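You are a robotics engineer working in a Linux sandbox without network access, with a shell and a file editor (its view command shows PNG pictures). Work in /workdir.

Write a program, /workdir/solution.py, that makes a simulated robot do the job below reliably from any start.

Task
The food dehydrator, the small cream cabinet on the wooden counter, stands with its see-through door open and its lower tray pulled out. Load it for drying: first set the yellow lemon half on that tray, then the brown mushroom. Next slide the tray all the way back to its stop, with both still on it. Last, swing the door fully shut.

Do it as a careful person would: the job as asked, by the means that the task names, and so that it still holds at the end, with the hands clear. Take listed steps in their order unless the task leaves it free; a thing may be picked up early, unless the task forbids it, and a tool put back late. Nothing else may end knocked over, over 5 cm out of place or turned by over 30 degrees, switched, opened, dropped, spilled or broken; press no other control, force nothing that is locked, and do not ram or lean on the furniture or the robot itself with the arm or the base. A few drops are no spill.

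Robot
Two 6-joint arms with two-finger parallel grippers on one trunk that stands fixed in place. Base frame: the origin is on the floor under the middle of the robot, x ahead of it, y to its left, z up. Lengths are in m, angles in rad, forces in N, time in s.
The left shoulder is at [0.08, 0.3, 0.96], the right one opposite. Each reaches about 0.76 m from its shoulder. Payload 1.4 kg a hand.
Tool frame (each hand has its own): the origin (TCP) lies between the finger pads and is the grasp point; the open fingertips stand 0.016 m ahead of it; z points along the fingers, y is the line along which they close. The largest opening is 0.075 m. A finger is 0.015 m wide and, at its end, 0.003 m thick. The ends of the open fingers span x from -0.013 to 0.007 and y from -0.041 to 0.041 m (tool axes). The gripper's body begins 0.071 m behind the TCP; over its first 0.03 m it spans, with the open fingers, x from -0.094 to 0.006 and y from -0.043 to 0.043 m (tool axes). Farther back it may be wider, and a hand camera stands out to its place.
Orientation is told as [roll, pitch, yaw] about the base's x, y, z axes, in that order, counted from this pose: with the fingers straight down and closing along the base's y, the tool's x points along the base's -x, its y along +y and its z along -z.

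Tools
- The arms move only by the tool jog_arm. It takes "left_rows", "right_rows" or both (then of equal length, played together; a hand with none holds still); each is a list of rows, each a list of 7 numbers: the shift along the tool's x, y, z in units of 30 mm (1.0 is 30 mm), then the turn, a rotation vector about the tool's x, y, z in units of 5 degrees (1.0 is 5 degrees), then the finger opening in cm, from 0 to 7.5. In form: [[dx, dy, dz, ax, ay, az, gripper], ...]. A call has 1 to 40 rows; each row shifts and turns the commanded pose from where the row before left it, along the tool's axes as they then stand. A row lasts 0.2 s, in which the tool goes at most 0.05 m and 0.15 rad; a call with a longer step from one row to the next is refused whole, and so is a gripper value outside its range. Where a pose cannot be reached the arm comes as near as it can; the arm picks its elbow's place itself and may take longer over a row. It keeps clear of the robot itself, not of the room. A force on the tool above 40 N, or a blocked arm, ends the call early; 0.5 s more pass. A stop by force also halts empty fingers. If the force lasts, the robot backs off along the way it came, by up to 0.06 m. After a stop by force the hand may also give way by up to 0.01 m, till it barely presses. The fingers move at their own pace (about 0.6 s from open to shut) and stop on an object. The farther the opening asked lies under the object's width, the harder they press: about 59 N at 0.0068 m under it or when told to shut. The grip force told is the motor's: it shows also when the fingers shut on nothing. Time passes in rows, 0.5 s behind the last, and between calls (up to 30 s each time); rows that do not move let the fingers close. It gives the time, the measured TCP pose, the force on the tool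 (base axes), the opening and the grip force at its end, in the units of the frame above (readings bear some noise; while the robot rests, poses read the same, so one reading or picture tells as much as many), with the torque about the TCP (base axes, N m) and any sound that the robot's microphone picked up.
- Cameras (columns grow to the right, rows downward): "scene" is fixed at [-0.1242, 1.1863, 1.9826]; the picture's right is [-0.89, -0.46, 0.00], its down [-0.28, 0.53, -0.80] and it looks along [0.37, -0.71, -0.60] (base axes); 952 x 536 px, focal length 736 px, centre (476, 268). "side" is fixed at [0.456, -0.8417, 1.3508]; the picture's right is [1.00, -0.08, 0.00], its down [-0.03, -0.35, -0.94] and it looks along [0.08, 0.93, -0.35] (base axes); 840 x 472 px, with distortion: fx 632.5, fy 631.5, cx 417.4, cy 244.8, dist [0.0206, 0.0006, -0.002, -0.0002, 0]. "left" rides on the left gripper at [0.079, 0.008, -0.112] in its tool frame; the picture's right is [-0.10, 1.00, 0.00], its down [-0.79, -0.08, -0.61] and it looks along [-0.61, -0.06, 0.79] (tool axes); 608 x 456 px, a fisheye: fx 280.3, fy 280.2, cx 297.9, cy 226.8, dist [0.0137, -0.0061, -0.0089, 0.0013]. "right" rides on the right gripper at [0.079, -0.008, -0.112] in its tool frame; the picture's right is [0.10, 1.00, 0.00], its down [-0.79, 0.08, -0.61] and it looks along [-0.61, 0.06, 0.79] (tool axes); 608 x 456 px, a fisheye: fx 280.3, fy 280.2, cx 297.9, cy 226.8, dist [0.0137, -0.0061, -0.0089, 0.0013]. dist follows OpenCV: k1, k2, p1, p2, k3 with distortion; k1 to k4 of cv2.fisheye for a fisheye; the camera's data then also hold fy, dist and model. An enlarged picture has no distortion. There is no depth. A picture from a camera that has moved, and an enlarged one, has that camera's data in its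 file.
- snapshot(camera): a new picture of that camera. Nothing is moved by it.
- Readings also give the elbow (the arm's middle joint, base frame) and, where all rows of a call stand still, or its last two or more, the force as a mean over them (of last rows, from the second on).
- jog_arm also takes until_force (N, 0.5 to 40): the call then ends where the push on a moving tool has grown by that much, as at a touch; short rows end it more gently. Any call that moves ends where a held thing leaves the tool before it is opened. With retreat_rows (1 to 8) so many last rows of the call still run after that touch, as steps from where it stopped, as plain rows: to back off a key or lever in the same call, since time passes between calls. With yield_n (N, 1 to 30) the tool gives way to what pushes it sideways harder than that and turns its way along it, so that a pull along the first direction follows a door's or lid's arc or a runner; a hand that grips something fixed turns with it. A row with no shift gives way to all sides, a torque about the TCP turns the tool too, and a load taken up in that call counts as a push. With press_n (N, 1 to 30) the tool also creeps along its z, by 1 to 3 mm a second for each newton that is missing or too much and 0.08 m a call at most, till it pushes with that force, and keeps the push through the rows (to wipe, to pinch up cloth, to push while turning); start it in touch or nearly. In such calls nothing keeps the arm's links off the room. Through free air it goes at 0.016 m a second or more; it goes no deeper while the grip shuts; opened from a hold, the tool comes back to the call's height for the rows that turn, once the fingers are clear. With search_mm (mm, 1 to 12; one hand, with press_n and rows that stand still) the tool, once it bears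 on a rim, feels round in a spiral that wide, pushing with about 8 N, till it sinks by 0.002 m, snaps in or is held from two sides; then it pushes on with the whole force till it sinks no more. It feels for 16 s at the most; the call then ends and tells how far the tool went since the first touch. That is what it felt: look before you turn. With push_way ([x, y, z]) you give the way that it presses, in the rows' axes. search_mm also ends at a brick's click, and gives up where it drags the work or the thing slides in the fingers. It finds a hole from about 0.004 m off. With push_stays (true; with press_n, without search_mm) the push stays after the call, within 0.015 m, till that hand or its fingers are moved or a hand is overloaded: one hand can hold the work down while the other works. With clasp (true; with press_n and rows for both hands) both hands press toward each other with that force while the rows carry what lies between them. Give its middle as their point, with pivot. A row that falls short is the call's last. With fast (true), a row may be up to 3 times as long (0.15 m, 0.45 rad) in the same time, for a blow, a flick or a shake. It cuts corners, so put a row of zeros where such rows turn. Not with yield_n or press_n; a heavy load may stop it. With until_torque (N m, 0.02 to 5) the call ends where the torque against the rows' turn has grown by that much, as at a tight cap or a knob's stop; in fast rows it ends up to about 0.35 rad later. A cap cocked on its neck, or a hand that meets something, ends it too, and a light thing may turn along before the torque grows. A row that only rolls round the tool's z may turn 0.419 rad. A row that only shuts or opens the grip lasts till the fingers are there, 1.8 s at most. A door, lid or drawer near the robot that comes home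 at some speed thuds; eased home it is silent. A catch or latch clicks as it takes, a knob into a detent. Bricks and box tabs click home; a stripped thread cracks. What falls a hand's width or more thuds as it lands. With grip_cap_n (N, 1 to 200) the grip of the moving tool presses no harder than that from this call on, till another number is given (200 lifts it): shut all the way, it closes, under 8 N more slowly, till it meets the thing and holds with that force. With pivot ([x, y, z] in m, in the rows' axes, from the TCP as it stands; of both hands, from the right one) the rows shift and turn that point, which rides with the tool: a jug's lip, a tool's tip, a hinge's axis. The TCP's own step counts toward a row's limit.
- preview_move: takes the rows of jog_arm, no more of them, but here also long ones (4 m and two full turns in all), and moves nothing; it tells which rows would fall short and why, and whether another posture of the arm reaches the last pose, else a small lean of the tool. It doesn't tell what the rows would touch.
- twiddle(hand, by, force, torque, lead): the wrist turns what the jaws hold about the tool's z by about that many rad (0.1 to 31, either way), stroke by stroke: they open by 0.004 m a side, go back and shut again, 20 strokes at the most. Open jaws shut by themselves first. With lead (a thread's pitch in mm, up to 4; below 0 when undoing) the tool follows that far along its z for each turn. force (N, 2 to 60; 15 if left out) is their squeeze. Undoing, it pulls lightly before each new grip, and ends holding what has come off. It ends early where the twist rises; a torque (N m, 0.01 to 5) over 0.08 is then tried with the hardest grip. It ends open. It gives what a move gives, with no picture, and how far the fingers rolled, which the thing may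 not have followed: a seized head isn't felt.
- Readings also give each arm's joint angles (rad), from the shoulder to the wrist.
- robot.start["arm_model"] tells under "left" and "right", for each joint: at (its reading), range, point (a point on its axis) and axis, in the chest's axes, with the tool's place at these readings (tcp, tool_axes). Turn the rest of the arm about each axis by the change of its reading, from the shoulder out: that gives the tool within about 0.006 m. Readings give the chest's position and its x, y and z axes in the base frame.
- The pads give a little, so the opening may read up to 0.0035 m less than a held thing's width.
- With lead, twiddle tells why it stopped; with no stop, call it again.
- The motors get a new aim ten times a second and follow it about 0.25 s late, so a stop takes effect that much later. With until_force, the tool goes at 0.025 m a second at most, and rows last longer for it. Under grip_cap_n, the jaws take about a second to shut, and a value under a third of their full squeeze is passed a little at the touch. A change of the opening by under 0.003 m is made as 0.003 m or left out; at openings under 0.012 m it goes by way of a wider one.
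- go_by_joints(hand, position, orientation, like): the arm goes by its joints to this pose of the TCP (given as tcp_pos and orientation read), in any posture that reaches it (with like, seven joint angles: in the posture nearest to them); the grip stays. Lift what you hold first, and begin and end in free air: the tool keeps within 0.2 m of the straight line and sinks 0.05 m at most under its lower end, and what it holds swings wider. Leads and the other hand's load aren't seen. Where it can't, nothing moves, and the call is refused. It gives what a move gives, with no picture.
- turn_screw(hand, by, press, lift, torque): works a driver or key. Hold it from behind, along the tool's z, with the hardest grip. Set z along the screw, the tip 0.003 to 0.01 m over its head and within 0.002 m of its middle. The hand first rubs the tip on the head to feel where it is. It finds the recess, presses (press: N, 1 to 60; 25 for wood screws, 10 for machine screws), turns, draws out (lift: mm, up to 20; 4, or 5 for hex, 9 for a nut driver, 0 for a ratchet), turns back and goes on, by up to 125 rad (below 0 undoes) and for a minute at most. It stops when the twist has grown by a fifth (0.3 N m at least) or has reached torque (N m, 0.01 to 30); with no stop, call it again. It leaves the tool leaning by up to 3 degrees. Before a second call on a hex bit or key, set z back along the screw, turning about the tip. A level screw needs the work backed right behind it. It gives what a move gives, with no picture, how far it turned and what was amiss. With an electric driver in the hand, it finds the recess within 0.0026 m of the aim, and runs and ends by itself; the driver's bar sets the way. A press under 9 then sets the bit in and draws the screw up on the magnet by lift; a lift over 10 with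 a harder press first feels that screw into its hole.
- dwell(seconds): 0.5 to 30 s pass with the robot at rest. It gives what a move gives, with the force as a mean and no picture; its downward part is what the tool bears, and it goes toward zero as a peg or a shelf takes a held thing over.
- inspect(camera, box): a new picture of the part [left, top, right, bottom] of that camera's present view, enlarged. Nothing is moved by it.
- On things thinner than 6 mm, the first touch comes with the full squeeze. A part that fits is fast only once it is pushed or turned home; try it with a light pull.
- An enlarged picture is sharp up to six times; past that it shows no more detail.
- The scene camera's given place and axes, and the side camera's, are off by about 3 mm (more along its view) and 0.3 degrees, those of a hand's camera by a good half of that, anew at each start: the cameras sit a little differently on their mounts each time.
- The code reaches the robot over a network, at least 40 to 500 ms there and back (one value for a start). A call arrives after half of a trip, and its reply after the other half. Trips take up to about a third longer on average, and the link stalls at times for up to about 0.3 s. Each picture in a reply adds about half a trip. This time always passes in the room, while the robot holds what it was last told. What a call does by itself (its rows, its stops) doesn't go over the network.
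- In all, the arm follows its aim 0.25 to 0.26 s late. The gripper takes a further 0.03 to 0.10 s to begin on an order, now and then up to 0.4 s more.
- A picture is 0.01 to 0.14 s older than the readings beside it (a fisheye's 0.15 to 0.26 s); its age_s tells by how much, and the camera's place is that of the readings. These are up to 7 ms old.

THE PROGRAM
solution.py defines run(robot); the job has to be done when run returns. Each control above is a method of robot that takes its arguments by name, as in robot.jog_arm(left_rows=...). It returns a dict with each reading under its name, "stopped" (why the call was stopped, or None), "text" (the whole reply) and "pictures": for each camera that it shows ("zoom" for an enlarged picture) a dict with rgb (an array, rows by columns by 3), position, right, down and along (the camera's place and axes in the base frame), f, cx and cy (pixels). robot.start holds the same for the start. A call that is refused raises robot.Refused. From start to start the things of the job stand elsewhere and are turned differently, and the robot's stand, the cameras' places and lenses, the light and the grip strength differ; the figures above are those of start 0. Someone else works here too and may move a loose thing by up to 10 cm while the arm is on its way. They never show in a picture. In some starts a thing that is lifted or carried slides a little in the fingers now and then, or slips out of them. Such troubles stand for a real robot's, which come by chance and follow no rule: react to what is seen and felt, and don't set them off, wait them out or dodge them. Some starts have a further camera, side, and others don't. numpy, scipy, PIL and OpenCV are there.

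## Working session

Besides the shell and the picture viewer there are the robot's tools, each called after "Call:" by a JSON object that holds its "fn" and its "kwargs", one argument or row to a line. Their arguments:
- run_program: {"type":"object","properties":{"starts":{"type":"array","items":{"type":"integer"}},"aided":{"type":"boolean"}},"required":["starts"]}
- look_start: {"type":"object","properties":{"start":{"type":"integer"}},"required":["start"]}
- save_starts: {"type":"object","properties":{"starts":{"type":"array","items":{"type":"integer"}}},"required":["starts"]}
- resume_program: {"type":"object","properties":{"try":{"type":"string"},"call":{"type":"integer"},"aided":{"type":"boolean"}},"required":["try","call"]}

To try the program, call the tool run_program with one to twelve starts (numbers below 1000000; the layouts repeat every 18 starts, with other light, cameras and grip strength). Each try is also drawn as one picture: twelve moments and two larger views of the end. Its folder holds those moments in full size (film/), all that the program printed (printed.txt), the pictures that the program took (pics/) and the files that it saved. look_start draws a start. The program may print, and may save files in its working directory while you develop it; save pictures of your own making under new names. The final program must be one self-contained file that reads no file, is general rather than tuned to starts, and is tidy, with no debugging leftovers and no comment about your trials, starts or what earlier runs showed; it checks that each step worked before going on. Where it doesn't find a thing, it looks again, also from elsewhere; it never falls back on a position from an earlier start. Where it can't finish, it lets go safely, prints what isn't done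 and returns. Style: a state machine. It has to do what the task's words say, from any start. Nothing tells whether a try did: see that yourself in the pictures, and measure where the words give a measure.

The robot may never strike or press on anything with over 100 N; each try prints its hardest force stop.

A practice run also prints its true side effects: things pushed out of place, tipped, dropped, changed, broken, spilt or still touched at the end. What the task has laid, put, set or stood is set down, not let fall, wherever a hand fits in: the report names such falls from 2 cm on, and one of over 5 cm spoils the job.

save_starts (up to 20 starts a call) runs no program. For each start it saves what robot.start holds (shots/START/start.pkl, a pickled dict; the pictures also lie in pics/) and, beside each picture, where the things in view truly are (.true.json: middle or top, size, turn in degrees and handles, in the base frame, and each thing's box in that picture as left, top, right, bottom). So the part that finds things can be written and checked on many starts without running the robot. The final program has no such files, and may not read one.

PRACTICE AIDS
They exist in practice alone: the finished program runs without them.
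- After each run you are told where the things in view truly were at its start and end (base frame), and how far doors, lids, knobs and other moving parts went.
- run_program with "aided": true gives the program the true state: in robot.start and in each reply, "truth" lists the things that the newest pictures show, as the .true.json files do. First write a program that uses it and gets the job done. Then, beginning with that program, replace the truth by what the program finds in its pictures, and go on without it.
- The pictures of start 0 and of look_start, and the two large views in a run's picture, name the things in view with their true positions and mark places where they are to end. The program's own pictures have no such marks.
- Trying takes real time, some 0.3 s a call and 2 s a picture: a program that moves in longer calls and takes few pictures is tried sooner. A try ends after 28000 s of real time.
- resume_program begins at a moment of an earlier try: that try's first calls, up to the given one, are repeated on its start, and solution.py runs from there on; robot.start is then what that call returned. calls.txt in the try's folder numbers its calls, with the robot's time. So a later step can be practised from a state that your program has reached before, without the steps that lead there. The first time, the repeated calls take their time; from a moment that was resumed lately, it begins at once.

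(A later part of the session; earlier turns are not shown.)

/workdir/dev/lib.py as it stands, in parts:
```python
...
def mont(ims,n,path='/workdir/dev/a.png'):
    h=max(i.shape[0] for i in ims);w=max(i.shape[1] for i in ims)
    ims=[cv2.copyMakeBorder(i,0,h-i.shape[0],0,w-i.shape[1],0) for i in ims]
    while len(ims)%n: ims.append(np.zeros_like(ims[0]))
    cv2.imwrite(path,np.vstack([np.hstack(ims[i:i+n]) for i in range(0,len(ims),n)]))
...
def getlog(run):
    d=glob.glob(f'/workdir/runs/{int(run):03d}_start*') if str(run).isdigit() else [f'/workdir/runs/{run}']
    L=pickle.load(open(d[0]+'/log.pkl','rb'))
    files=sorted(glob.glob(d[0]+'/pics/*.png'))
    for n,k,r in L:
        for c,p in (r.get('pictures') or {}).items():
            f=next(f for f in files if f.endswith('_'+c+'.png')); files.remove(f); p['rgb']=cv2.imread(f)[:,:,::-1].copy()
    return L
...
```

```bash
cd /workdir/runs; ls -d 007*; for d in 007*; do echo == $d; grep -v "follow\|sight_cab" $d/dev.txt | cut -c1-170; done
```

```text
007_start16
007_start2
007_start5
007_start9
== 007_start16
locate t=0.0
    door_angle_scores #2 107.0 0.39 true 108.0
survey t=0.0
    find_cans #6 [[-123.0, -498.0], [-99.0, -594.0], [-93.0, -672.0]]
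    find_food #6 lemon half [-174.7 -217.7    0.7] score 0.99 () true [-176. -218.    0.] tilt 0
    find_food #6 mushroom [-145.3 -372.9    0.2] score 0.72 () true [-146. -374.    0.] tilt 0
approach t=8.9
    grip #7 r 0.075 w 75.0 f 0.1
take t=23.7 grasp [ 6.5 55. ] app [-38.6  -4.4  38.9] merit 24
    spot_food #9 lemon half (array([-168.9, -218.4,    1.1]), array([ 5.9, -0.7,  0.4])) true [-176. -218.    0.] tilt 0
    spot_food #13 lemon half (array([-167. , -219.5,    2.5]), array([ 1.9, -1. ,  1.4])) true [-176. -218.    0.] tilt 0
    grip #14 r 0.05329999999999999 w 54.3 f 4.9
carry t=35.5
    spot_food #16 lemon half (array([-189.2, -220. ,   31. ]), array([-1.1,  1.8, -0.5])) true [-197. -218.   28.] tilt 0
set_down t=46.8 spot [-77.9   9.3  43. ] [24.6 63.9] merit 20 foot [ 6.7  1.7 18.2]
    spot_food #19 lemon half (array([-81.8,   6.8,  65.8]), array([-3. , -1. , -0.4])) true [-86.   9.  66.] tilt 8
    grip #23 r 0.0708 w 71.2 f 0.0
survey t=55.6
    find_cans #28 [[-123.0, -498.0], [-111.0, -582.0], [-111.0, -648.0]]
    find_food #28 lemon half [-79.6  14.3  44. ] score 0.98 () true [-81.  13.  44.] tilt 0
    find_food #28 mushroom [-145.1 -373.3    0.7] score 0.73 () true [-146. -374.    0.] tilt 0
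approach t=62.0
    grip #29 r 0.075 w 75.0 f 0.1
take t=76.5 grasp [-9.5 55. ] app [-38.4   6.4  38.9] merit 24
    spot_food #31 mushroom (array([-143.1, -376.1,    2.2]), array([ 2. , -2.8,  1.6])) true [-146. -374.    0.] tilt 0
    spot_food #34 mushroom (array([-141.5, -374.3,    1.8]), array([ 1.6,  1.9, -0.5])) true [-146. -374.    0.] tilt 0
    ! 35 {'stopped': 'stopped in row 3 (right hand): the held thing left the tool; the commanded pose is now the measured one', 'stopped in row 3 (right hand)': 'the held
   BLOCKED the right arm was stopped: stopped in row 3 (right hand): the held thing left the tool; the commanded pose is now the measured one
recover t=85.2
carry t=85.2
    spot_food #36 mushroom (array([-140.9, -372.9,    2.4]), array([-1.5,  1.8, -2.4])) true [-146. -373.    0.] tilt 1
   BLOCKED no free way for the right arm
recover t=85.2
carry t=85.2
    spot_food #37 mushroom (array([-141.8, -372.6,    2.2]), array([-0.9,  0.2, -0.1])) true [-146. -373.    0.] tilt 1
   BLOCKED no free way for the right arm
recover t=85.2
carry t=85.2
    spot_food #38 mushroom (array([-141.9, -372.7,    2.2]), array([-0., -0.,  0.])) true [-146. -373.    0.] tilt 1
   BLOCKED no free way for the right arm
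recover t=85.2
carry t=85.2
    spot_food #39 mushroom (array([-141.6, -372.7,    2.3]), array([ 0.2, -0. ,  0.1])) true [-146. -373.    0.] tilt 1
   BLOCKED no free way for the right arm
recover t=85.2
carry t=85.2
    spot_food #40 mushroom (array([-141.4, -372.7,    2.3]), array([ 0.2, -0. ,  0. ])) true [-146. -373.    0.] tilt 1
   BLOCKED no free way for the right arm
recover t=85.2
carry t=85.2
    spot_food #41 mushroom (array([-141.7, -372.7,    2.3]), array([-0.3,  0.1, -0.1])) true [-146. -372.    0.] tilt 1
   BLOCKED no free way for the right arm
recover t=85.2
carry t=85.2
    spot_food #42 mushroom (array([-141.5, -372.7,    2.3]), array([ 0.1, -0. ,  0. ])) true [-146. -372.    0.] tilt 1
   BLOCKED no free way for the right arm
recover t=85.2
carry t=85.2
    spot_food #43 mushroom (array([-141.7, -372.6,    2.3]), array([-0.2,  0.1, -0. ])) true [-146. -372.    0.] tilt 1
   BLOCKED no free way for the right arm
recover t=85.2
carry t=85.2
    spot_food #44 mushroom (array([-141.4, -372.7,    2.3]), array([ 0.3, -0.1,  0. ])) true [-146. -372.    0.] tilt 1
   BLOCKED no free way for the right arm
recover t=85.2
carry t=85.2
    spot_food #45 mushroom (array([-141.4, -372.8,    2.3]), array([ 0.1, -0.1,  0. ])) true [-146. -372.    0.] tilt 1
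   BLOCKED no free way for the right arm
recover t=85.2
carry t=85.2
    spot_food #46 mushroom (array([-142. , -372.6,    2.2]), array([-0.6,  0.1, -0.1])) true [-146. -372.    0.] tilt 1
   BLOCKED no free way for the right arm
recover t=85.2
carry t=85.2
    spot_food #47 mushroom (array([-141.8, -372.7,    2.2]), array([ 0.1, -0. ,  0. ])) true [-146. -372.    0.] tilt 1
   BLOCKED no free way for the right arm
recover t=85.2
carry t=85.2
    spot_food #48 mushroom (array([-142.2, -372.5,    2.2]), array([-0.4,  0.1, -0. ])) true [-146. -372.    0.] tilt 1
   BLOCKED no free way for the right arm
recover t=85.2
give_up t=85.2
end 85.2
== 007_start2
locate t=0.0
    door_angle_scores #2 108.0 0.46 true 108.0
survey t=0.0
    find_cans #6 [[-117.0, -504.0], [-105.0, -588.0]]
    find_food #6 lemon half [ -72.2 -347.2    1. ] score 0.97 () true [ -74. -348.    0.] tilt 0
    find_food #6 mushroom [-194.2 -432.8    0.8] score 0.70 () true [-197. -433.    0.] tilt 0
approach t=9.8
    grip #7 r 0.075 w 75.0 f 0.2
take t=25.3 grasp [-2.1 47.5] app [-38.9   1.4  38.9] merit 24
    spot_food #9 lemon half (array([ -67.1, -350.4,    6.4]), array([ 5. , -3.2,  5.4])) true [ -74. -348.    0.] tilt 0
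    spot_food #15 lemon half (array([ -66.9, -350.5,   10.1]), array([ 0.2, -0.1,  3.7])) true [ -74. -348.    0.] tilt 0
    grip #16 r 0.05329999999999999 w 54.5 f 4.3
carry t=39.1
    spot_food #18 lemon half (array([ -92.9, -351.8,   38.8]), array([-1.8, -1.9, -0. ])) true [ -99. -350.   29.] tilt 0
    ! 19 {'stopped': 'stopped in row 9 (right hand): the held thing left the tool; the commanded pose is now the measured one', 'stopped in row 9 (right hand)': 'the held
   BLOCKED the right arm was stopped: stopped in row 9 (right hand): the held thing left the tool; the commanded pose is now the measured one
recover t=46.0
carry t=46.0
    spot_food #20 lemon half None true [-132. -302.    0.] tilt 0
set_down t=59.2 spot [-76.8  -9.3  43. ] [28.6 56.5] merit 18 foot [ 5.9  0.9 18.8]
    spot_food #24 lemon half None true [-132. -302.    0.] tilt 0
    grip #30 r 0.0708 w 70.6 f 0.1
survey t=70.2
    find_cans #35 [[-117.0, -504.0], [-105.0, -588.0]]
    find_food #35 lemon half [-130.1 -301.2    1.1] score 0.96 () true [-132. -302.    0.] tilt 0
    find_food #35 mushroom [-194.2 -432.8    0.8] score 0.69 () true [-197. -433.    0.] tilt 0
approach t=76.3
    grip #36 r 0.075 w 74.5 f 0.1
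take t=92.5 grasp [ 2.7 60. ] app [-38.8  -1.9  38.9] merit 24
    spot_food #39 lemon half (array([-129.2, -280.8,   10.6]), array([ 1. , 20.4,  9.6])) true [ -89. -264.    0.] tilt 0
    spot_food #42 lemon half (array([-110.1, -260.5,    5.2]), array([19.2, 20.3, -5.4])) true [ -89. -264.    0.] tilt 0
    spot_food #44 lemon half (array([ -78.9, -259.7,    4.5]), array([31.1,  0.6, -0.6])) true [ -89. -264.    0.] tilt 0
    spot_food #46 lemon half (array([ -79. , -261.7,    5.4]), array([-0.1, -2. ,  0.9])) true [ -89. -264.    0.] tilt 0
    ! 47 {'stopped': 'stopped in row 3 (right hand): the held thing left the tool; the commanded pose is now the measured one', 'stopped in row 3 (right hand)': 'the held
   BLOCKED the right arm was stopped: stopped in row 3 (right hand): the held thing left the tool; the commanded pose is now the measured one
recover t=106.3
carry t=106.3
    spot_food #48 lemon half (array([ -81.4, -258.7,    5.2]), array([-2.1,  2.5,  0.4])) true [ -89. -262.    0.] tilt 0
set_down t=117.5 spot [-77.9  -9.3  43. ] [28.7 60.3] merit 21 foot [11.1  0.9 16.2]
    spot_food #50 lemon half (array([-75.4, -12.4,  57.5]), array([4.2, 3.1, 2.3])) true [-84. -17.  56.] tilt 1
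    grip #58 r 0.0708 w 70.6 f 0.0
survey t=130.5
    find_cans #63 [[-117.0, -504.0], [-105.0, -588.0]]
    find_food #63 lemon half [-80.7  -8.8  44.1] score 0.93 () true [-82.  -9.  44.] tilt 0
    find_food #63 mushroom [-194.1 -433.     1.2] score 0.72 () true [-197. -433.    0.] tilt 0
approach t=136.6
    grip #64 r 0.075 w 74.5 f 0.1
take t=150.3 grasp [-13.  55.] app [-37.9   8.7  38.9] merit 24
    spot_food #66 mushroom (array([-193.1, -435.8,    1.9]), array([ 1. , -2.8,  0.7])) true [-197. -433.    0.] tilt 0
    spot_food #69 mushroom (array([-195.2, -435.6,    1.6]), array([-2.1,  0.2, -0.4])) true [-197. -433.    0.] tilt 0
    grip #70 r 0.0463 w 47.4 f 3.7
carry t=161.1
    spot_food #72 mushroom (array([-220.9, -428.2,   35.1]), array([-1.7,  0.6,  0.2])) true [-222. -427.   34.] tilt 0
set_down t=172.2 spot [-95.2 -84.   43. ] [47.3 55.2] merit 20 foot [20.9 -0.3 17.4]
    spot_food #74 mushroom (array([-86.1, -80.9,  67.6]), array([7.9, 9.4, 1.5])) true [-95. -86.  66.] tilt 1
    grip #82 r 0.06380000000000001 w 63.4 f 0.1
survey t=185.4
    find_cans #87 [[-117.0, -504.0], [-105.0, -588.0]]
    find_food #87 lemon half [-81.8  -8.9  43.8] score 0.74 () true [-82.  -9.  44.] tilt 0
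    find_food #87 mushroom [-102.   -88.    43.9] score 0.71 () true [-104.  -89.   44.] tilt 0
push_tray t=191.0
    grip #88 r 0.008 w 6.8 f 0.1
    spot_food #101 lemon half (array([77.3, -1.9, 54.4]), array([ 4. ,  7. , 10.6])) true [78. -9. 44.] tilt 0
    spot_food #101 mushroom (array([ 54.8, -89.6,  43.3]), array([ 1.7, -1.6, -0.6])) true [ 56. -89.  44.] tilt 0
swing_door t=232.0
    grip #103 l 0.0 w 0.6 f 0.0
    ! 107 {'heard': 'click'}
check_door t=271.9
    door_angle_scores #120 0.0 0.48 true 0.0
end 271.9
== 007_start5
locate t=0.0
    door_angle_scores #2 108.0 0.47 true 108.0
survey t=0.0
    find_cans #6 [[-123.0, -462.0], [-111.0, -552.0], [-111.0, -648.0], [-27.0, -732.0], [-69.0, -690.0]]
    find_food #6 lemon half [-103.3 -208.6    0.6] score 1.00 () true [-104. -209.    0.] tilt 0
    find_food #6 mushroom [-152.3 -377.3    0.4] score 0.73 () true [-152. -378.    0.] tilt 0
approach t=9.7
    grip #7 r 0.075 w 75.0 f 0.1
take t=25.2 grasp [21.7 50. ] app [-36.1 -14.4  38.9] merit 24
    spot_food #10 lemon half (array([ -98. , -207.3,   -0.5]), array([ 5.2,  1.4, -1.1])) true [-104. -209.    0.] tilt 0
    spot_food #14 lemon half (array([ -97.4, -206.7,    0.3]), array([0.6, 0.5, 0.8])) true [-104. -209.    0.] tilt 0
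    grip #15 r 0.05329999999999999 w 55.0 f 4.6
carry t=36.2
    spot_food #17 lemon half (array([-120.8, -214.1,   25.2]), array([-0.5,  0.8, -0.1])) true [-126. -218.   25.] tilt 0
set_down t=48.0 spot [-61.3 -28.   43. ] [34.1 68. ] merit 14 foot [ 6.5  0.8 18.1]
    spot_food #21 lemon half (array([-63.3, -34.9,  70.4]), array([-4. , -1.4, -0.2])) true [-69. -35.  71.] tilt 19
    grip #26 r 0.0708 w 71.0 f 0.0
survey t=57.0
    find_cans #31 [[-123.0, -462.0], [-117.0, -540.0], [-111.0, -642.0], [-69.0, -684.0]]
    find_food #31 lemon half [-64.4 -23.2  44. ] score 1.03 () true [-66. -24.  44.] tilt 0
    find_food #31 mushroom [-152.3 -377.     0.3] score 0.73 () true [-152. -378.    0.] tilt 0
approach t=63.4
    grip #32 r 0.075 w 75.0 f 0.0
take t=79.0 grasp [ 5.8 60. ] app [-38.7  -4.   38.9] merit 24
    spot_food #35 mushroom (array([-145.6, -377.4,    2.1]), array([ 6.7, -0.3,  1.7])) true [-152. -378.    0.] tilt 0
    spot_food #39 mushroom (array([-143.1, -379.4,    2.1]), array([ 2.5, -2. ,  0. ])) true [-152. -378.    0.] tilt 0
    ! 40 {'stopped': 'stopped in row 3 (right hand): the held thing left the tool; the commanded pose is now the measured one', 'stopped in row 3 (right hand)': 'the held
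   BLOCKED the right arm was stopped: stopped in row 3 (right hand): the held thing left the tool; the commanded pose is now the measured one
recover t=87.6
carry t=87.6
    spot_food #41 mushroom (array([-138.7, -376.2,    2.8]), array([ 2. ,  3.3, -1.3])) true [-153. -376.    0.] tilt 0
   BLOCKED no free way for the right arm
recover t=87.6
carry t=87.6
    spot_food #42 mushroom (array([-145.3, -375.7,    1.5]), array([-6.6,  0.4, -1.3])) true [-153. -376.    0.] tilt 0
   BLOCKED no free way for the right arm
recover t=87.6
carry t=87.6
    spot_food #43 mushroom (array([-142.5, -376. ,    2.2]), array([ 2.8, -0.3,  0.6])) true [-153. -376.    0.] tilt 0
   BLOCKED no free way for the right arm
recover t=87.6
carry t=87.6
    spot_food #44 mushroom (array([-144.8, -375.9,    1.7]), array([-2.2,  0.1, -0.5])) true [-153. -376.    0.] tilt 0
   BLOCKED no free way for the right arm
recover t=87.6
carry t=87.6
    spot_food #45 mushroom (array([-146.6, -375.4,    1.3]), array([-1.8,  0.4, -0.4])) true [-153. -376.    0.] tilt 0
   BLOCKED no free way for the right arm
recover t=87.6
carry t=87.6
    spot_food #46 mushroom (array([-147.3, -375.4,    1.3]), array([-0.8, -0. , -0. ])) true [-153. -376.    0.] tilt 0
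   BLOCKED no free way for the right arm
recover t=87.6
carry t=87.6
    spot_food #47 mushroom (array([-145. , -375.6,    1.6]), array([ 2.3, -0.2,  0.3])) true [-153. -376.    0.] tilt 0
   BLOCKED no free way for the right arm
recover t=87.6
carry t=87.6
    spot_food #48 mushroom (array([-146.3, -375.5,    1.5]), array([-1.3,  0.1, -0.1])) true [-153. -376.    0.] tilt 0
   BLOCKED no free way for the right arm
recover t=87.6
carry t=87.6
    spot_food #49 mushroom (array([-143.9, -375.7,    1.9]), array([ 2.4, -0.2,  0.4])) true [-153. -376.    0.] tilt 0
   BLOCKED no free way for the right arm
recover t=87.6
carry t=87.6
    spot_food #50 mushroom (array([-146.4, -375.4,    1.4]), array([-2.5,  0.3, -0.6])) true [-153. -376.    0.] tilt 0
   BLOCKED no free way for the right arm
recover t=87.6
carry t=87.6
    spot_food #51 mushroom (array([-144.3, -375.6,    1.8]), array([ 2.2, -0.2,  0.5])) true [-153. -376.    0.] tilt 0
   BLOCKED no free way for the right arm
recover t=87.6
carry t=87.6
    spot_food #52 mushroom (array([-146.6, -375.3,    1.3]), array([-2.4,  0.3, -0.5])) true [-153. -376.    0.] tilt 0
   BLOCKED no free way for the right arm
recover t=87.6
carry t=87.6
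    spot_food #53 mushroom (array([-144. , -375.6,    1.9]), array([ 2.6, -0.3,  0.5])) true [-153. -376.    0.] tilt 0
   BLOCKED no free way for the right arm
recover t=87.6
give_up t=87.6
end 87.6
== 007_start9
locate t=0.0
    door_angle_scores #2 107.0 0.45 true 108.0
survey t=0.0
    find_cans #6 [[-117.0, -510.0], [-111.0, -588.0], [-183.0, -594.0], [-129.0, -648.0]]
    find_food #6 lemon half [ -46.  -401.9    0.5] score 0.91 () true [ -46. -403.    0.] tilt 0
    find_food #6 mushroom [-192.  -422.2    0.7] score 0.77 () true [-192. -424.    0.] tilt 0
approach t=9.9
    grip #7 r 0.075 w 74.9 f 0.0
take t=26.0 grasp [-17.7  47.5] app [-37.1  11.8  38.9] merit 23
    spot_food #9 lemon half (array([ -41.1, -406.2,   -0.3]), array([ 4.9, -4.4, -0.7])) true [ -46. -403.    0.] tilt 0
    spot_food #12 lemon half (array([ -42.6, -405.7,    1.2]), array([-1.5,  0.6,  1.4])) true [ -46. -403.    0.] tilt 0
    grip #13 r 0.05329999999999999 w 54.4 f 4.7
carry t=37.1
    spot_food #15 lemon half (array([ -69.3, -398. ,   25. ]), array([-2.5,  0. , -1.8])) true [ -72. -398.   24.] tilt 1
set_down t=54.5 spot [-78.5   9.3  43. ] [36.  56.5] merit 20 foot [ 9.8  0.5 16.9]
    spot_food #20 lemon half (array([-79. ,   7.2,  65.7]), array([-0.6,  0.3,  0. ])) true [-84.   5.  67.] tilt 8
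    grip #24 r 0.0708 w 71.3 f 0.1
survey t=64.0
    find_cans #29 [[-117.0, -510.0], [-111.0, -588.0], [-111.0, -648.0]]
    find_food #29 lemon half [-83.4   7.5  44.4] score 1.01 () true [-84.   7.  44.] tilt 0
    find_food #29 mushroom [-192.1 -422.6    1. ] score 0.78 () true [-192. -424.    0.] tilt 0
approach t=70.2
    grip #30 r 0.075 w 74.9 f 0.0
take t=85.7 grasp [-6.5 55. ] app [-38.6   4.4  38.9] merit 24
    spot_food #32 mushroom (array([-189. , -426.2,    0.5]), array([ 3. , -3.6, -0.6])) true [-192. -424.    0.] tilt 0
    spot_food #35 mushroom (array([-189.5, -425.5,   -0. ]), array([-0.4,  0.8, -0.5])) true [-192. -424.    0.] tilt 0
    ! 36 {'stopped': 'stopped in row 3 (right hand): the held thing left the tool; the commanded pose is now the measured one', 'stopped in row 3 (right hand)': 'the held
   BLOCKED the right arm was stopped: stopped in row 3 (right hand): the held thing left the tool; the commanded pose is now the measured one
recover t=94.5
carry t=94.5
    spot_food #37 mushroom (array([-183.9, -425.3,    0.7]), array([5.5, 0.4, 0.4])) true [-192. -424.    0.] tilt 0
   BLOCKED no free way for the right arm
recover t=94.5
carry t=94.5
    spot_food #38 mushroom (array([-185.1, -425.1,    0.6]), array([-1.2,  0.2, -0.1])) true [-192. -424.    0.] tilt 0
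   BLOCKED no free way for the right arm
recover t=94.5
carry t=94.5
    spot_food #39 mushroom (array([-184. , -425.2,    0.7]), array([ 1.1, -0.1,  0.1])) true [-192. -424.    0.] tilt 0
   BLOCKED no free way for the right arm
recover t=94.5
carry t=94.5
    spot_food #40 mushroom (array([-185. , -425.1,    0.6]), array([-1. ,  0.1, -0.1])) true [-192. -424.    0.] tilt 0
   BLOCKED no free way for the right arm
recover t=94.5
carry t=94.5
    spot_food #41 mushroom (array([-184. , -425.3,    0.7]), array([ 1. , -0.1,  0.1])) true [-192. -424.    0.] tilt 0
   BLOCKED no free way for the right arm
recover t=94.5
carry t=94.5
    spot_food #42 mushroom (array([-185.1, -425.1,    0.6]), array([-1.1,  0.2, -0.1])) true [-192. -424.    0.] tilt 0
   BLOCKED no free way for the right arm
recover t=94.5
carry t=94.5
    spot_food #43 mushroom (array([-184. , -425.3,    0.7]), array([ 1.1, -0.2,  0.1])) true [-192. -424.    0.] tilt 0
   BLOCKED no free way for the right arm
recover t=94.5
carry t=94.5
    spot_food #44 mushroom (array([-187.5, -425. ,    0.3]), array([-3.6,  0.3, -0.4])) true [-192. -424.    0.] tilt 0
   BLOCKED no free way for the right arm
recover t=94.5
carry t=94.5
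    spot_food #45 mushroom (array([-184.6, -425.3,    0.6]), array([ 3. , -0.3,  0.4])) true [-192. -424.    0.] tilt 0
   BLOCKED no free way for the right arm
recover t=94.5
carry t=94.5
    spot_food #46 mushroom (array([-186.4, -425. ,    0.4]), array([-1.8,  0.2, -0.2])) true [-192. -424.    0.] tilt 0
   BLOCKED no free way for the right arm
recover t=94.5
carry t=94.5
    spot_food #47 mushroom (array([-192.2, -424.6,   -0.4]), array([-5.9,  0.4, -0.8])) true [-192. -424.    0.] tilt 0
   BLOCKED no free way for the right arm
recover t=94.5
carry t=94.5
    spot_food #48 mushroom (array([-184.4, -425.2,    0.6]), array([ 7.8, -0.6,  1. ])) true [-192. -424.    0.] tilt 0
   BLOCKED no free way for the right arm
recover t=94.5
carry t=94.5
    spot_food #49 mushroom (array([-186.5, -425. ,    0.4]), array([-2.1,  0.2, -0.2])) true [-192. -424.    0.] tilt 0
   BLOCKED no free way for the right arm
recover t=94.5
give_up t=94.5
end 94.5
```

```bash
cd /workdir/dev && python3 - <<'E'
from lib import *
for run,idx in (('007_start5',[15,16,36,37,38,40]),('007_start9',[13,14,34,36]),('007_start16',[14,15,33,35]),('007_start2',[16,17,19,21,45,47,49,70,71,73])):
    L=getlog(run); print(run)
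    for i in idx:
        n,k,r=L[i]
        if n=='jog_arm': print('  ',i,k['right_rows'][-1][-1].__round__(2),k.get('grip_cap_n'),r['time'],r['right_grip_width'],r['right_gripper_force'],r['right_wrist_force'],r['right_wrist_torque'],(r['stopped'] or '')[:20])
L=getlog('007_start5'); print(L[40][2]['text'][:400]); print([t for t in L[53][2]['truth'] if t['name']=='mushroom'])
E
grep -A8 "^take t=79" /workdir/runs/007_start5/dev.txt | cut -c1-150; grep "f 1\|w 4" /workdir/runs/006_start12/dev.txt | head -3 | cut -c1-150
python3 - <<'E'
import sys; sys.path.insert(0,'/workdir/dev')
from lib import *
L=getlog('007_start5'); M=getlog('007_start9')
mont([cv2.resize(l[i][2]['pictures']['right']['rgb'][100:300,180:420,::-1][::-1,::-1],None,fx=1.6,fy=1.6) for l,i in((L,39),(L,41),(L,45),(L,53),(M,35),(M,37),(M,41),(M,49))],4)
E
```

```text
007_start5
   15 5.33 5.0 33.5 0.055 4.6 [-4.3, -1.7, -0.1] [-0.01, -0.01, 0.05] 
   16 5.33 None 36.2 0.055 4.5 [5.3, 1.6, -0.5] [0.03, -0.07, 0.02] 
   36 7.5 None 81.8 0.075 0.1 [-4.6, 0.1, 0.5] [0.0, 0.04, -0.01] 
   37 7.5 None 82.8 0.075 0.1 [-3.8, 0.1, 0.3] [-0.04, -0.01, 0.05] 
   38 7.5 None 84.4 0.075 0.0 [-5.1, 0.5, -0.1] [0.06, 0.1, -0.01] 
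   40 4.63 5.0 87.6 0.0462 3.2 [-0.4, 0.4, 0.0] [0.0, 0.02, -0.04] stopped in row 3 (ri
007_start9
   13 5.33 5.0 34.3 0.0544 4.7 [-2.5, 0.5, 0.7] [-0.03, 0.05, -0.01] 
   14 5.33 None 37.1 0.0544 4.6 [5.4, 0.1, -1.1] [0.01, -0.05, 0.08] 
   34 7.5 None 90.5 0.0749 0.0 [-3.9, 0.5, -1.1] [0.0, 0.05, 0.04] 
   36 4.63 5.0 94.5 0.0464 4.2 [-0.2, -0.4, 0.4] [0.02, 0.02, 0.0] stopped in row 3 (ri
007_start16
   14 5.33 5.0 32.7 0.0543 4.9 [-3.2, -0.3, 0.8] [0.01, -0.01, 0.0] 
   15 5.33 None 35.5 0.0543 4.8 [4.7, 0.5, -0.3] [-0.02, -0.05, -0.05] 
   33 7.5 None 81.2 0.075 0.1 [-5.2, 0.4, -0.8] [0.0, 0.08, -0.06] 
   35 4.63 5.0 85.2 0.0462 4.4 [0.3, 0.3, -0.1] [0.01, 0.0, 0.02] stopped in row 3 (ri
007_start2
   16 5.33 5.0 36.2 0.0545 4.3 [-4.7, -0.1, -0.4] [0.0, -0.06, -0.03] 
   17 5.33 None 39.1 0.0545 4.0 [6.2, 0.5, -0.2] [-0.01, -0.05, -0.01] 
   19 5.33 None 46.0 0.0545 0.0 [0.6, 0.8, -0.2] [0.0, 0.0, 0.02] stopped in row 9 (ri
   21 5.33 None 57.0 0.0545 0.1 [5.5, 3.7, 3.0] [0.01, 0.04, -0.07] 
   45 7.5 None 102.8 0.0745 0.1 [-5.3, -0.9, -0.2] [0.04, -0.02, -0.02] 
   47 5.33 5.0 106.3 0.0535 4.3 [0.2, 0.0, -0.3] [-0.03, 0.0, 0.02] stopped in row 3 (ri
   49 5.33 None 117.5 0.0535 3.8 [-7.3, -4.0, -2.2] [0.04, -0.03, -0.03] 
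   70 4.63 5.0 158.4 0.0474 3.7 [-4.0, 0.6, 0.0] [0.07, -0.01, 0.09] 
   71 4.63 None 161.1 0.0474 3.1 [3.5, -0.8, -1.0] [-0.02, -0.05, 0.03] 
   73 4.63 None 172.2 0.0474 3.3 [-4.6, -1.6, -1.4] [-0.04, 0.01, -0.06] 
time: 87.6
left_tcp_pos: [0.3058, 0.2978, 0.8846]
left_orientation: [-0.005, -0.002, -0.008]
left_wrist_force: [-0.4, -0.2, 0.5]
left_mean force: [0.05, -0.25, 0.0]
left_wrist_torque: [-0.02, -0.01, 0.02]
left_grip_width: 0.075
left_gripper_force: 0.1
left_joint angles: [0.005, 0.138, 0.0, 2.065, 0.935, 1.566, -0.003]
left_elbow: [0.1159, 0.3, 1.222]
right_tcp_pos: [0.5628, -0.2476, 0.9286]
right_
[{'name': 'mushroom', 'centre': [0.567, -0.246, 0.922], 'size': [0.05, 0.05, 0.044], 'yaw': 51.0, 'tilt': 0, 'foot_top_z': [0.9, 0.944]}]
take t=79.0 grasp [ 5.8 60. ] app [-38.7  -4.   38.9] merit 24
    sight_cabinet #35 share 0.85 shift [ 0.8 -0.4  1.1] turn [ 0.1  0.1 -0.4] tray 156.0 true 0.16
    spot_food #35 mushroom (array([-145.6, -377.4,    2.1]), array([ 6.7, -0.3,  1.7])) true [-152. -378.    0.] tilt 0
    follow #36 r at [-167.6 -379.    40.8] [ 6. 60.] miss [-1.8  0.3 -1.3] F [-4.6  0.1  0.5] w 75.0 f 0.1
    follow #37 r at [-165.6 -379.2   41.8] [ 5.7 59.9] miss [ 0.2  0.1 -0.3] F [-3.8  0.1  0.3] w 75.0 f 0.1
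    follow #38 r at [-152.  -378.2   29.7] [ 6.4 60.1] miss [ 0.2 -0.2  1.2] F [-5.1  0.5 -0.1] w 75.0 f 0.0
    spot_food #39 mushroom (array([-143.1, -379.4,    2.1]), array([ 2.5, -2. ,  0. ])) true [-152. -378.    0.] tilt 0
    ! 40 {'stopped': 'stopped in row 3 (right hand): the held thing left the tool; the commanded pose is now the measured one', 'stopped in row 3 (rig
   BLOCKED the right arm was stopped: stopped in row 3 (right hand): the held thing left the tool; the commanded pose is now the measured one
    grip #33 r 0.0 w 42.8 f 14.9
    follow #34 r at [ -65.6 -347.1   57.8] [-2.2 52.3] miss [ 0.1  0.8 -2.7] F [ 5.3 -0.5 -0.5] w 41.8
    follow #36 r at [-83.7 -70.4  95.8] [36.2 52.2] miss [ 0.  -0.3 -1.1] F [2.8 1.2 0. ] w 41.8
```

View /workdir/dev/a.png

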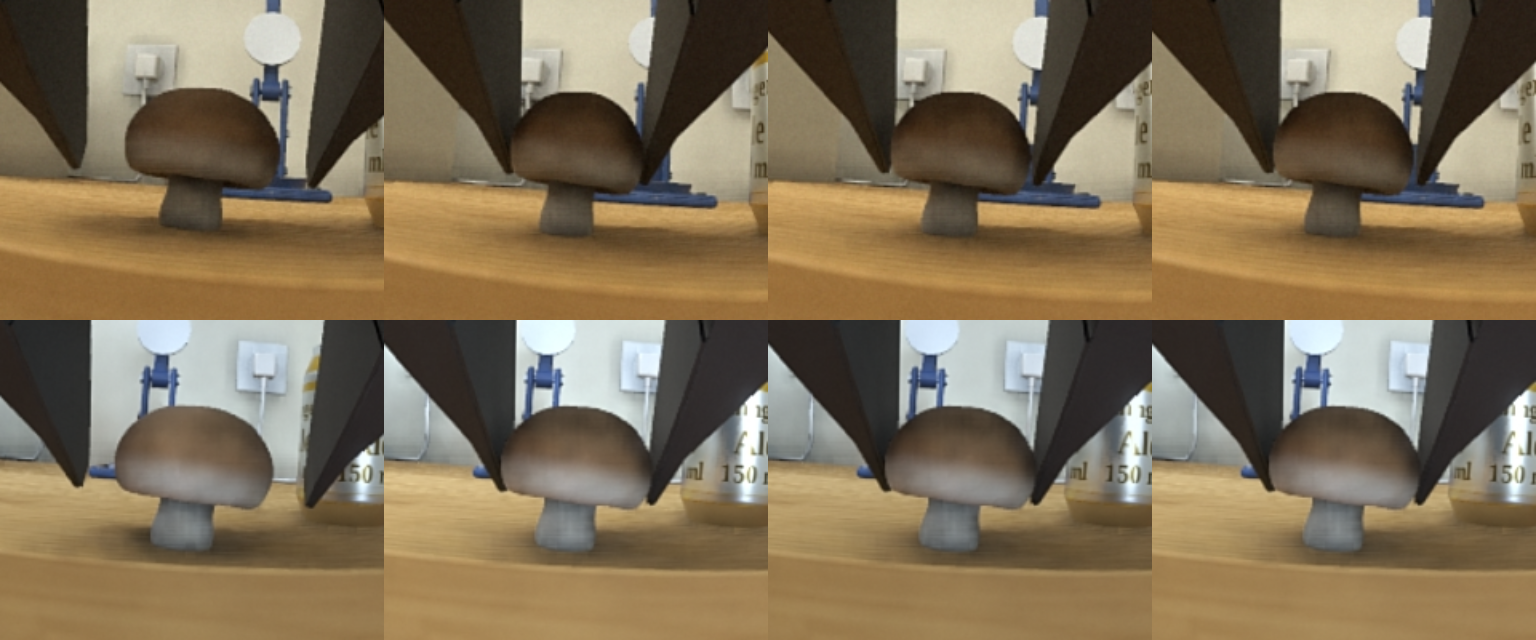

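```bash
cd /workdir/dev && cat > ../solution.py <<'E'
import numpy as np
def run(robot):
    def g(w,n=1,**k):
        r=robot.jog_arm(right_rows=[[0]*6+[w/10]]*n,**k); s=f"{w}>{r['right_grip_width']*1000:.1f}/{r['right_gripper_force']}{'!' if r['stopped'] else ''}"
        r=robot.dwell(seconds=0.5); print(s,f"{r['right_grip_width']*1000:.1f}/{r['right_gripper_force']}",end=' | ')
    for w in (58,54,50.5,47,58,52,48.5,45,58,52,48.5,45,58,50,46.5,43,58,52,48.5,45,58): g(w)
    print()
    g(58,grip_cap_n=3)
    for w in (52,48.5,45,41.5,38,58,52,48.5,45,58): g(w)
E
```

```text
(no output)
```

Call:
{"fn": "resume_program", "kwargs": {
  "try": "007_start5",
  "call": 39
}}

```text
start 5: the program ran to its end; ended at 153 s after 64 calls; force stops 0; side effects: mushroom broken; picture: runs/008_start5/film.png
truly, at the start (base frame, m): lemon half middle [0.616, -0.079, 0.915], turned 55.0 degrees; lower dehydrator tray mesh top [0.69, 0.13, 0.943], turned -90.0 degrees; mushroom middle [0.568, -0.248, 0.922], turned 50.0 degrees; lower dehydrator tray middle [0.687, 0.13, 0.943], slid to 0.16 (shut 0.0, open 0.17); dehydrator door middle [0.576, 0.311, 1.0], turned to 108.0 degrees (shut 0.0, open 110.0); empty ginger ale can middle [0.6, -0.335, 0.944], turned -90.0 degrees; empty lemonade can middle [0.61, -0.42, 0.944], turned -90.0 degrees; tumble dryer start button middle [0.501, 0.515, 0.76], slid to -0.0 (shut 0.0, open 0.002); rechargeable battery middle [0.68, -0.55, 0.907], turned -90.0 degrees; tumble dryer power button middle [0.501, 0.62, 0.76], slid to -0.0 (shut 0.0, open 0.002); rechargeable battery middle [0.692, -0.59, 0.907], turned -81.0 degrees; rechargeable battery middle [0.68, -0.63, 0.907], turned -72.0 degrees
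truly, at the end (base frame, m): lemon half middle [0.654, 0.106, 0.959], turned 68.0 degrees; lower dehydrator tray mesh top [0.69, 0.13, 0.943], turned -90.0 degrees; mushroom middle [0.567, -0.246, 0.922], turned 52.0 degrees; lower dehydrator tray middle [0.687, 0.13, 0.943], slid to 0.16 (shut 0.0, open 0.17); dehydrator door middle [0.576, 0.311, 1.0], turned to 108.0 degrees (shut 0.0, open 110.0); empty ginger ale can middle [0.6, -0.335, 0.944], turned -90.0 degrees; empty lemonade can middle [0.61, -0.42, 0.944], turned -90.0 degrees; tumble dryer start button middle [0.501, 0.515, 0.76], slid to -0.0 (shut 0.0, open 0.002); rechargeable battery middle [0.68, -0.55, 0.907], turned -90.0 degrees; rechargeable battery middle [0.692, -0.59, 0.907], turned -81.0 degrees; dehydrator dial middle [0.709, 0.04, 1.13], turned to 0.0 degrees (shut 0.0, open 180.0); charger switch middle [0.808, -0.55, 0.927], turned to -7.0 degrees (shut -7.0, open 7.0); battery charger middle [0.845, -0.52, 0.915], turned -90.0 degrees; tumble dryer power button middle [0.501, 0.62, 0.76], slid to -0.0 (shut 0.0, open 0.002); rechargeable battery middle [0.68, -0.63, 0.907], turned -72.0 degrees; left charger contact middle [0.882, -0.495, 0.931], slid to -0.0 (shut 0.0, open 0.007)
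truly, parts that move: lower dehydrator tray slides from 0 (shut) to 170 (open) mm: 160 at the start, 160 to 160 on the way, 160 at the end; dehydrator door turns from 0 (shut) to 110 (open) degrees: 108 at the start, 108 to 108 on the way, 108 at the end; tumble dryer start button slides from 0 (shut) to 2 (open) mm: -0 at the start, -0 to -0 on the way, -0 at the end; tumble dryer power button slides from 0 (shut) to 2 (open) mm: -0 at the start, -0 to -0 on the way, -0 at the end; dehydrator dial turns from 0 (shut) to 180 (open) degrees: 0 at the start, 0 to 0 on the way, 0 at the end; upper dehydrator tray slides from 0 (shut) to 170 (open) mm: 0 at the start, 0 to 0 on the way, 0 at the end; clothes peg jaw turns from 0 (shut) to 14 (open) degrees: -0 at the start, -0 to -0 on the way, -0 at the end; clothes peg jaw turns from 0 (shut) to 14 (open) degrees: -0 at the start, -0 to -0 on the way, -0 at the end
58>59.0/0.2 59.0/0.1 | 54>55.0/0.1 55.0/0.1 | 50.5>51.0/0.0 51.0/0.2 | 47>41.0/7.1! 47.0/0.1 | 58>58.0/0.0 58.0/0.1 | 52>51.0/0.1 51.0/0.0 | 48.5>47.0/0.0 47.0/0.1 | 45>44.0/0.0 44.0/0.0 | 58>58.0/0.1 58.0/0.1 | 52>52.0/0.0 52.0/0.0 | 48.5>48.0/0.0 48.0/0.1 | 45>44.0/0.0 44.0/0.1 | 58>58.0/0.1 58.0/0.0 | 50>51.0/0.0 51.0/0.0 | 46.5>47.0/0.1 47.0/0.0 | 43>43.0/1.0 43.0/1.5 | 58>58.0/0.1 58.0/0.1 | 52>51.0/0.2 51.0/0.1 | 48.5>47.0/0.1 47.0/0.0 | 45>44.0/0.0 44.0/0.2 | 58>58.0/0.1 58.0/0.2 | 
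58>58.0/0.1 58.0/0.1 | 52>51.0/0.0 51.0/0.0 | 48.5>47.0/0.1 47.0/0.1 | 45>44.0/0.3 44.0/0.1 | 41.5>41.8/0.1! 41.8/0.0 | 38>38.2/2.8 38.2/2.7 | 58>58.3/0.2 58.3/0.0 | 52>51.2/0.1 51.2/0.0 | 48.5>47.3/0.0 47.3/0.0 | 45>43.2/0.0 43.2/0.0 | 58>58.3/0.0 58.3/0.1 |
```

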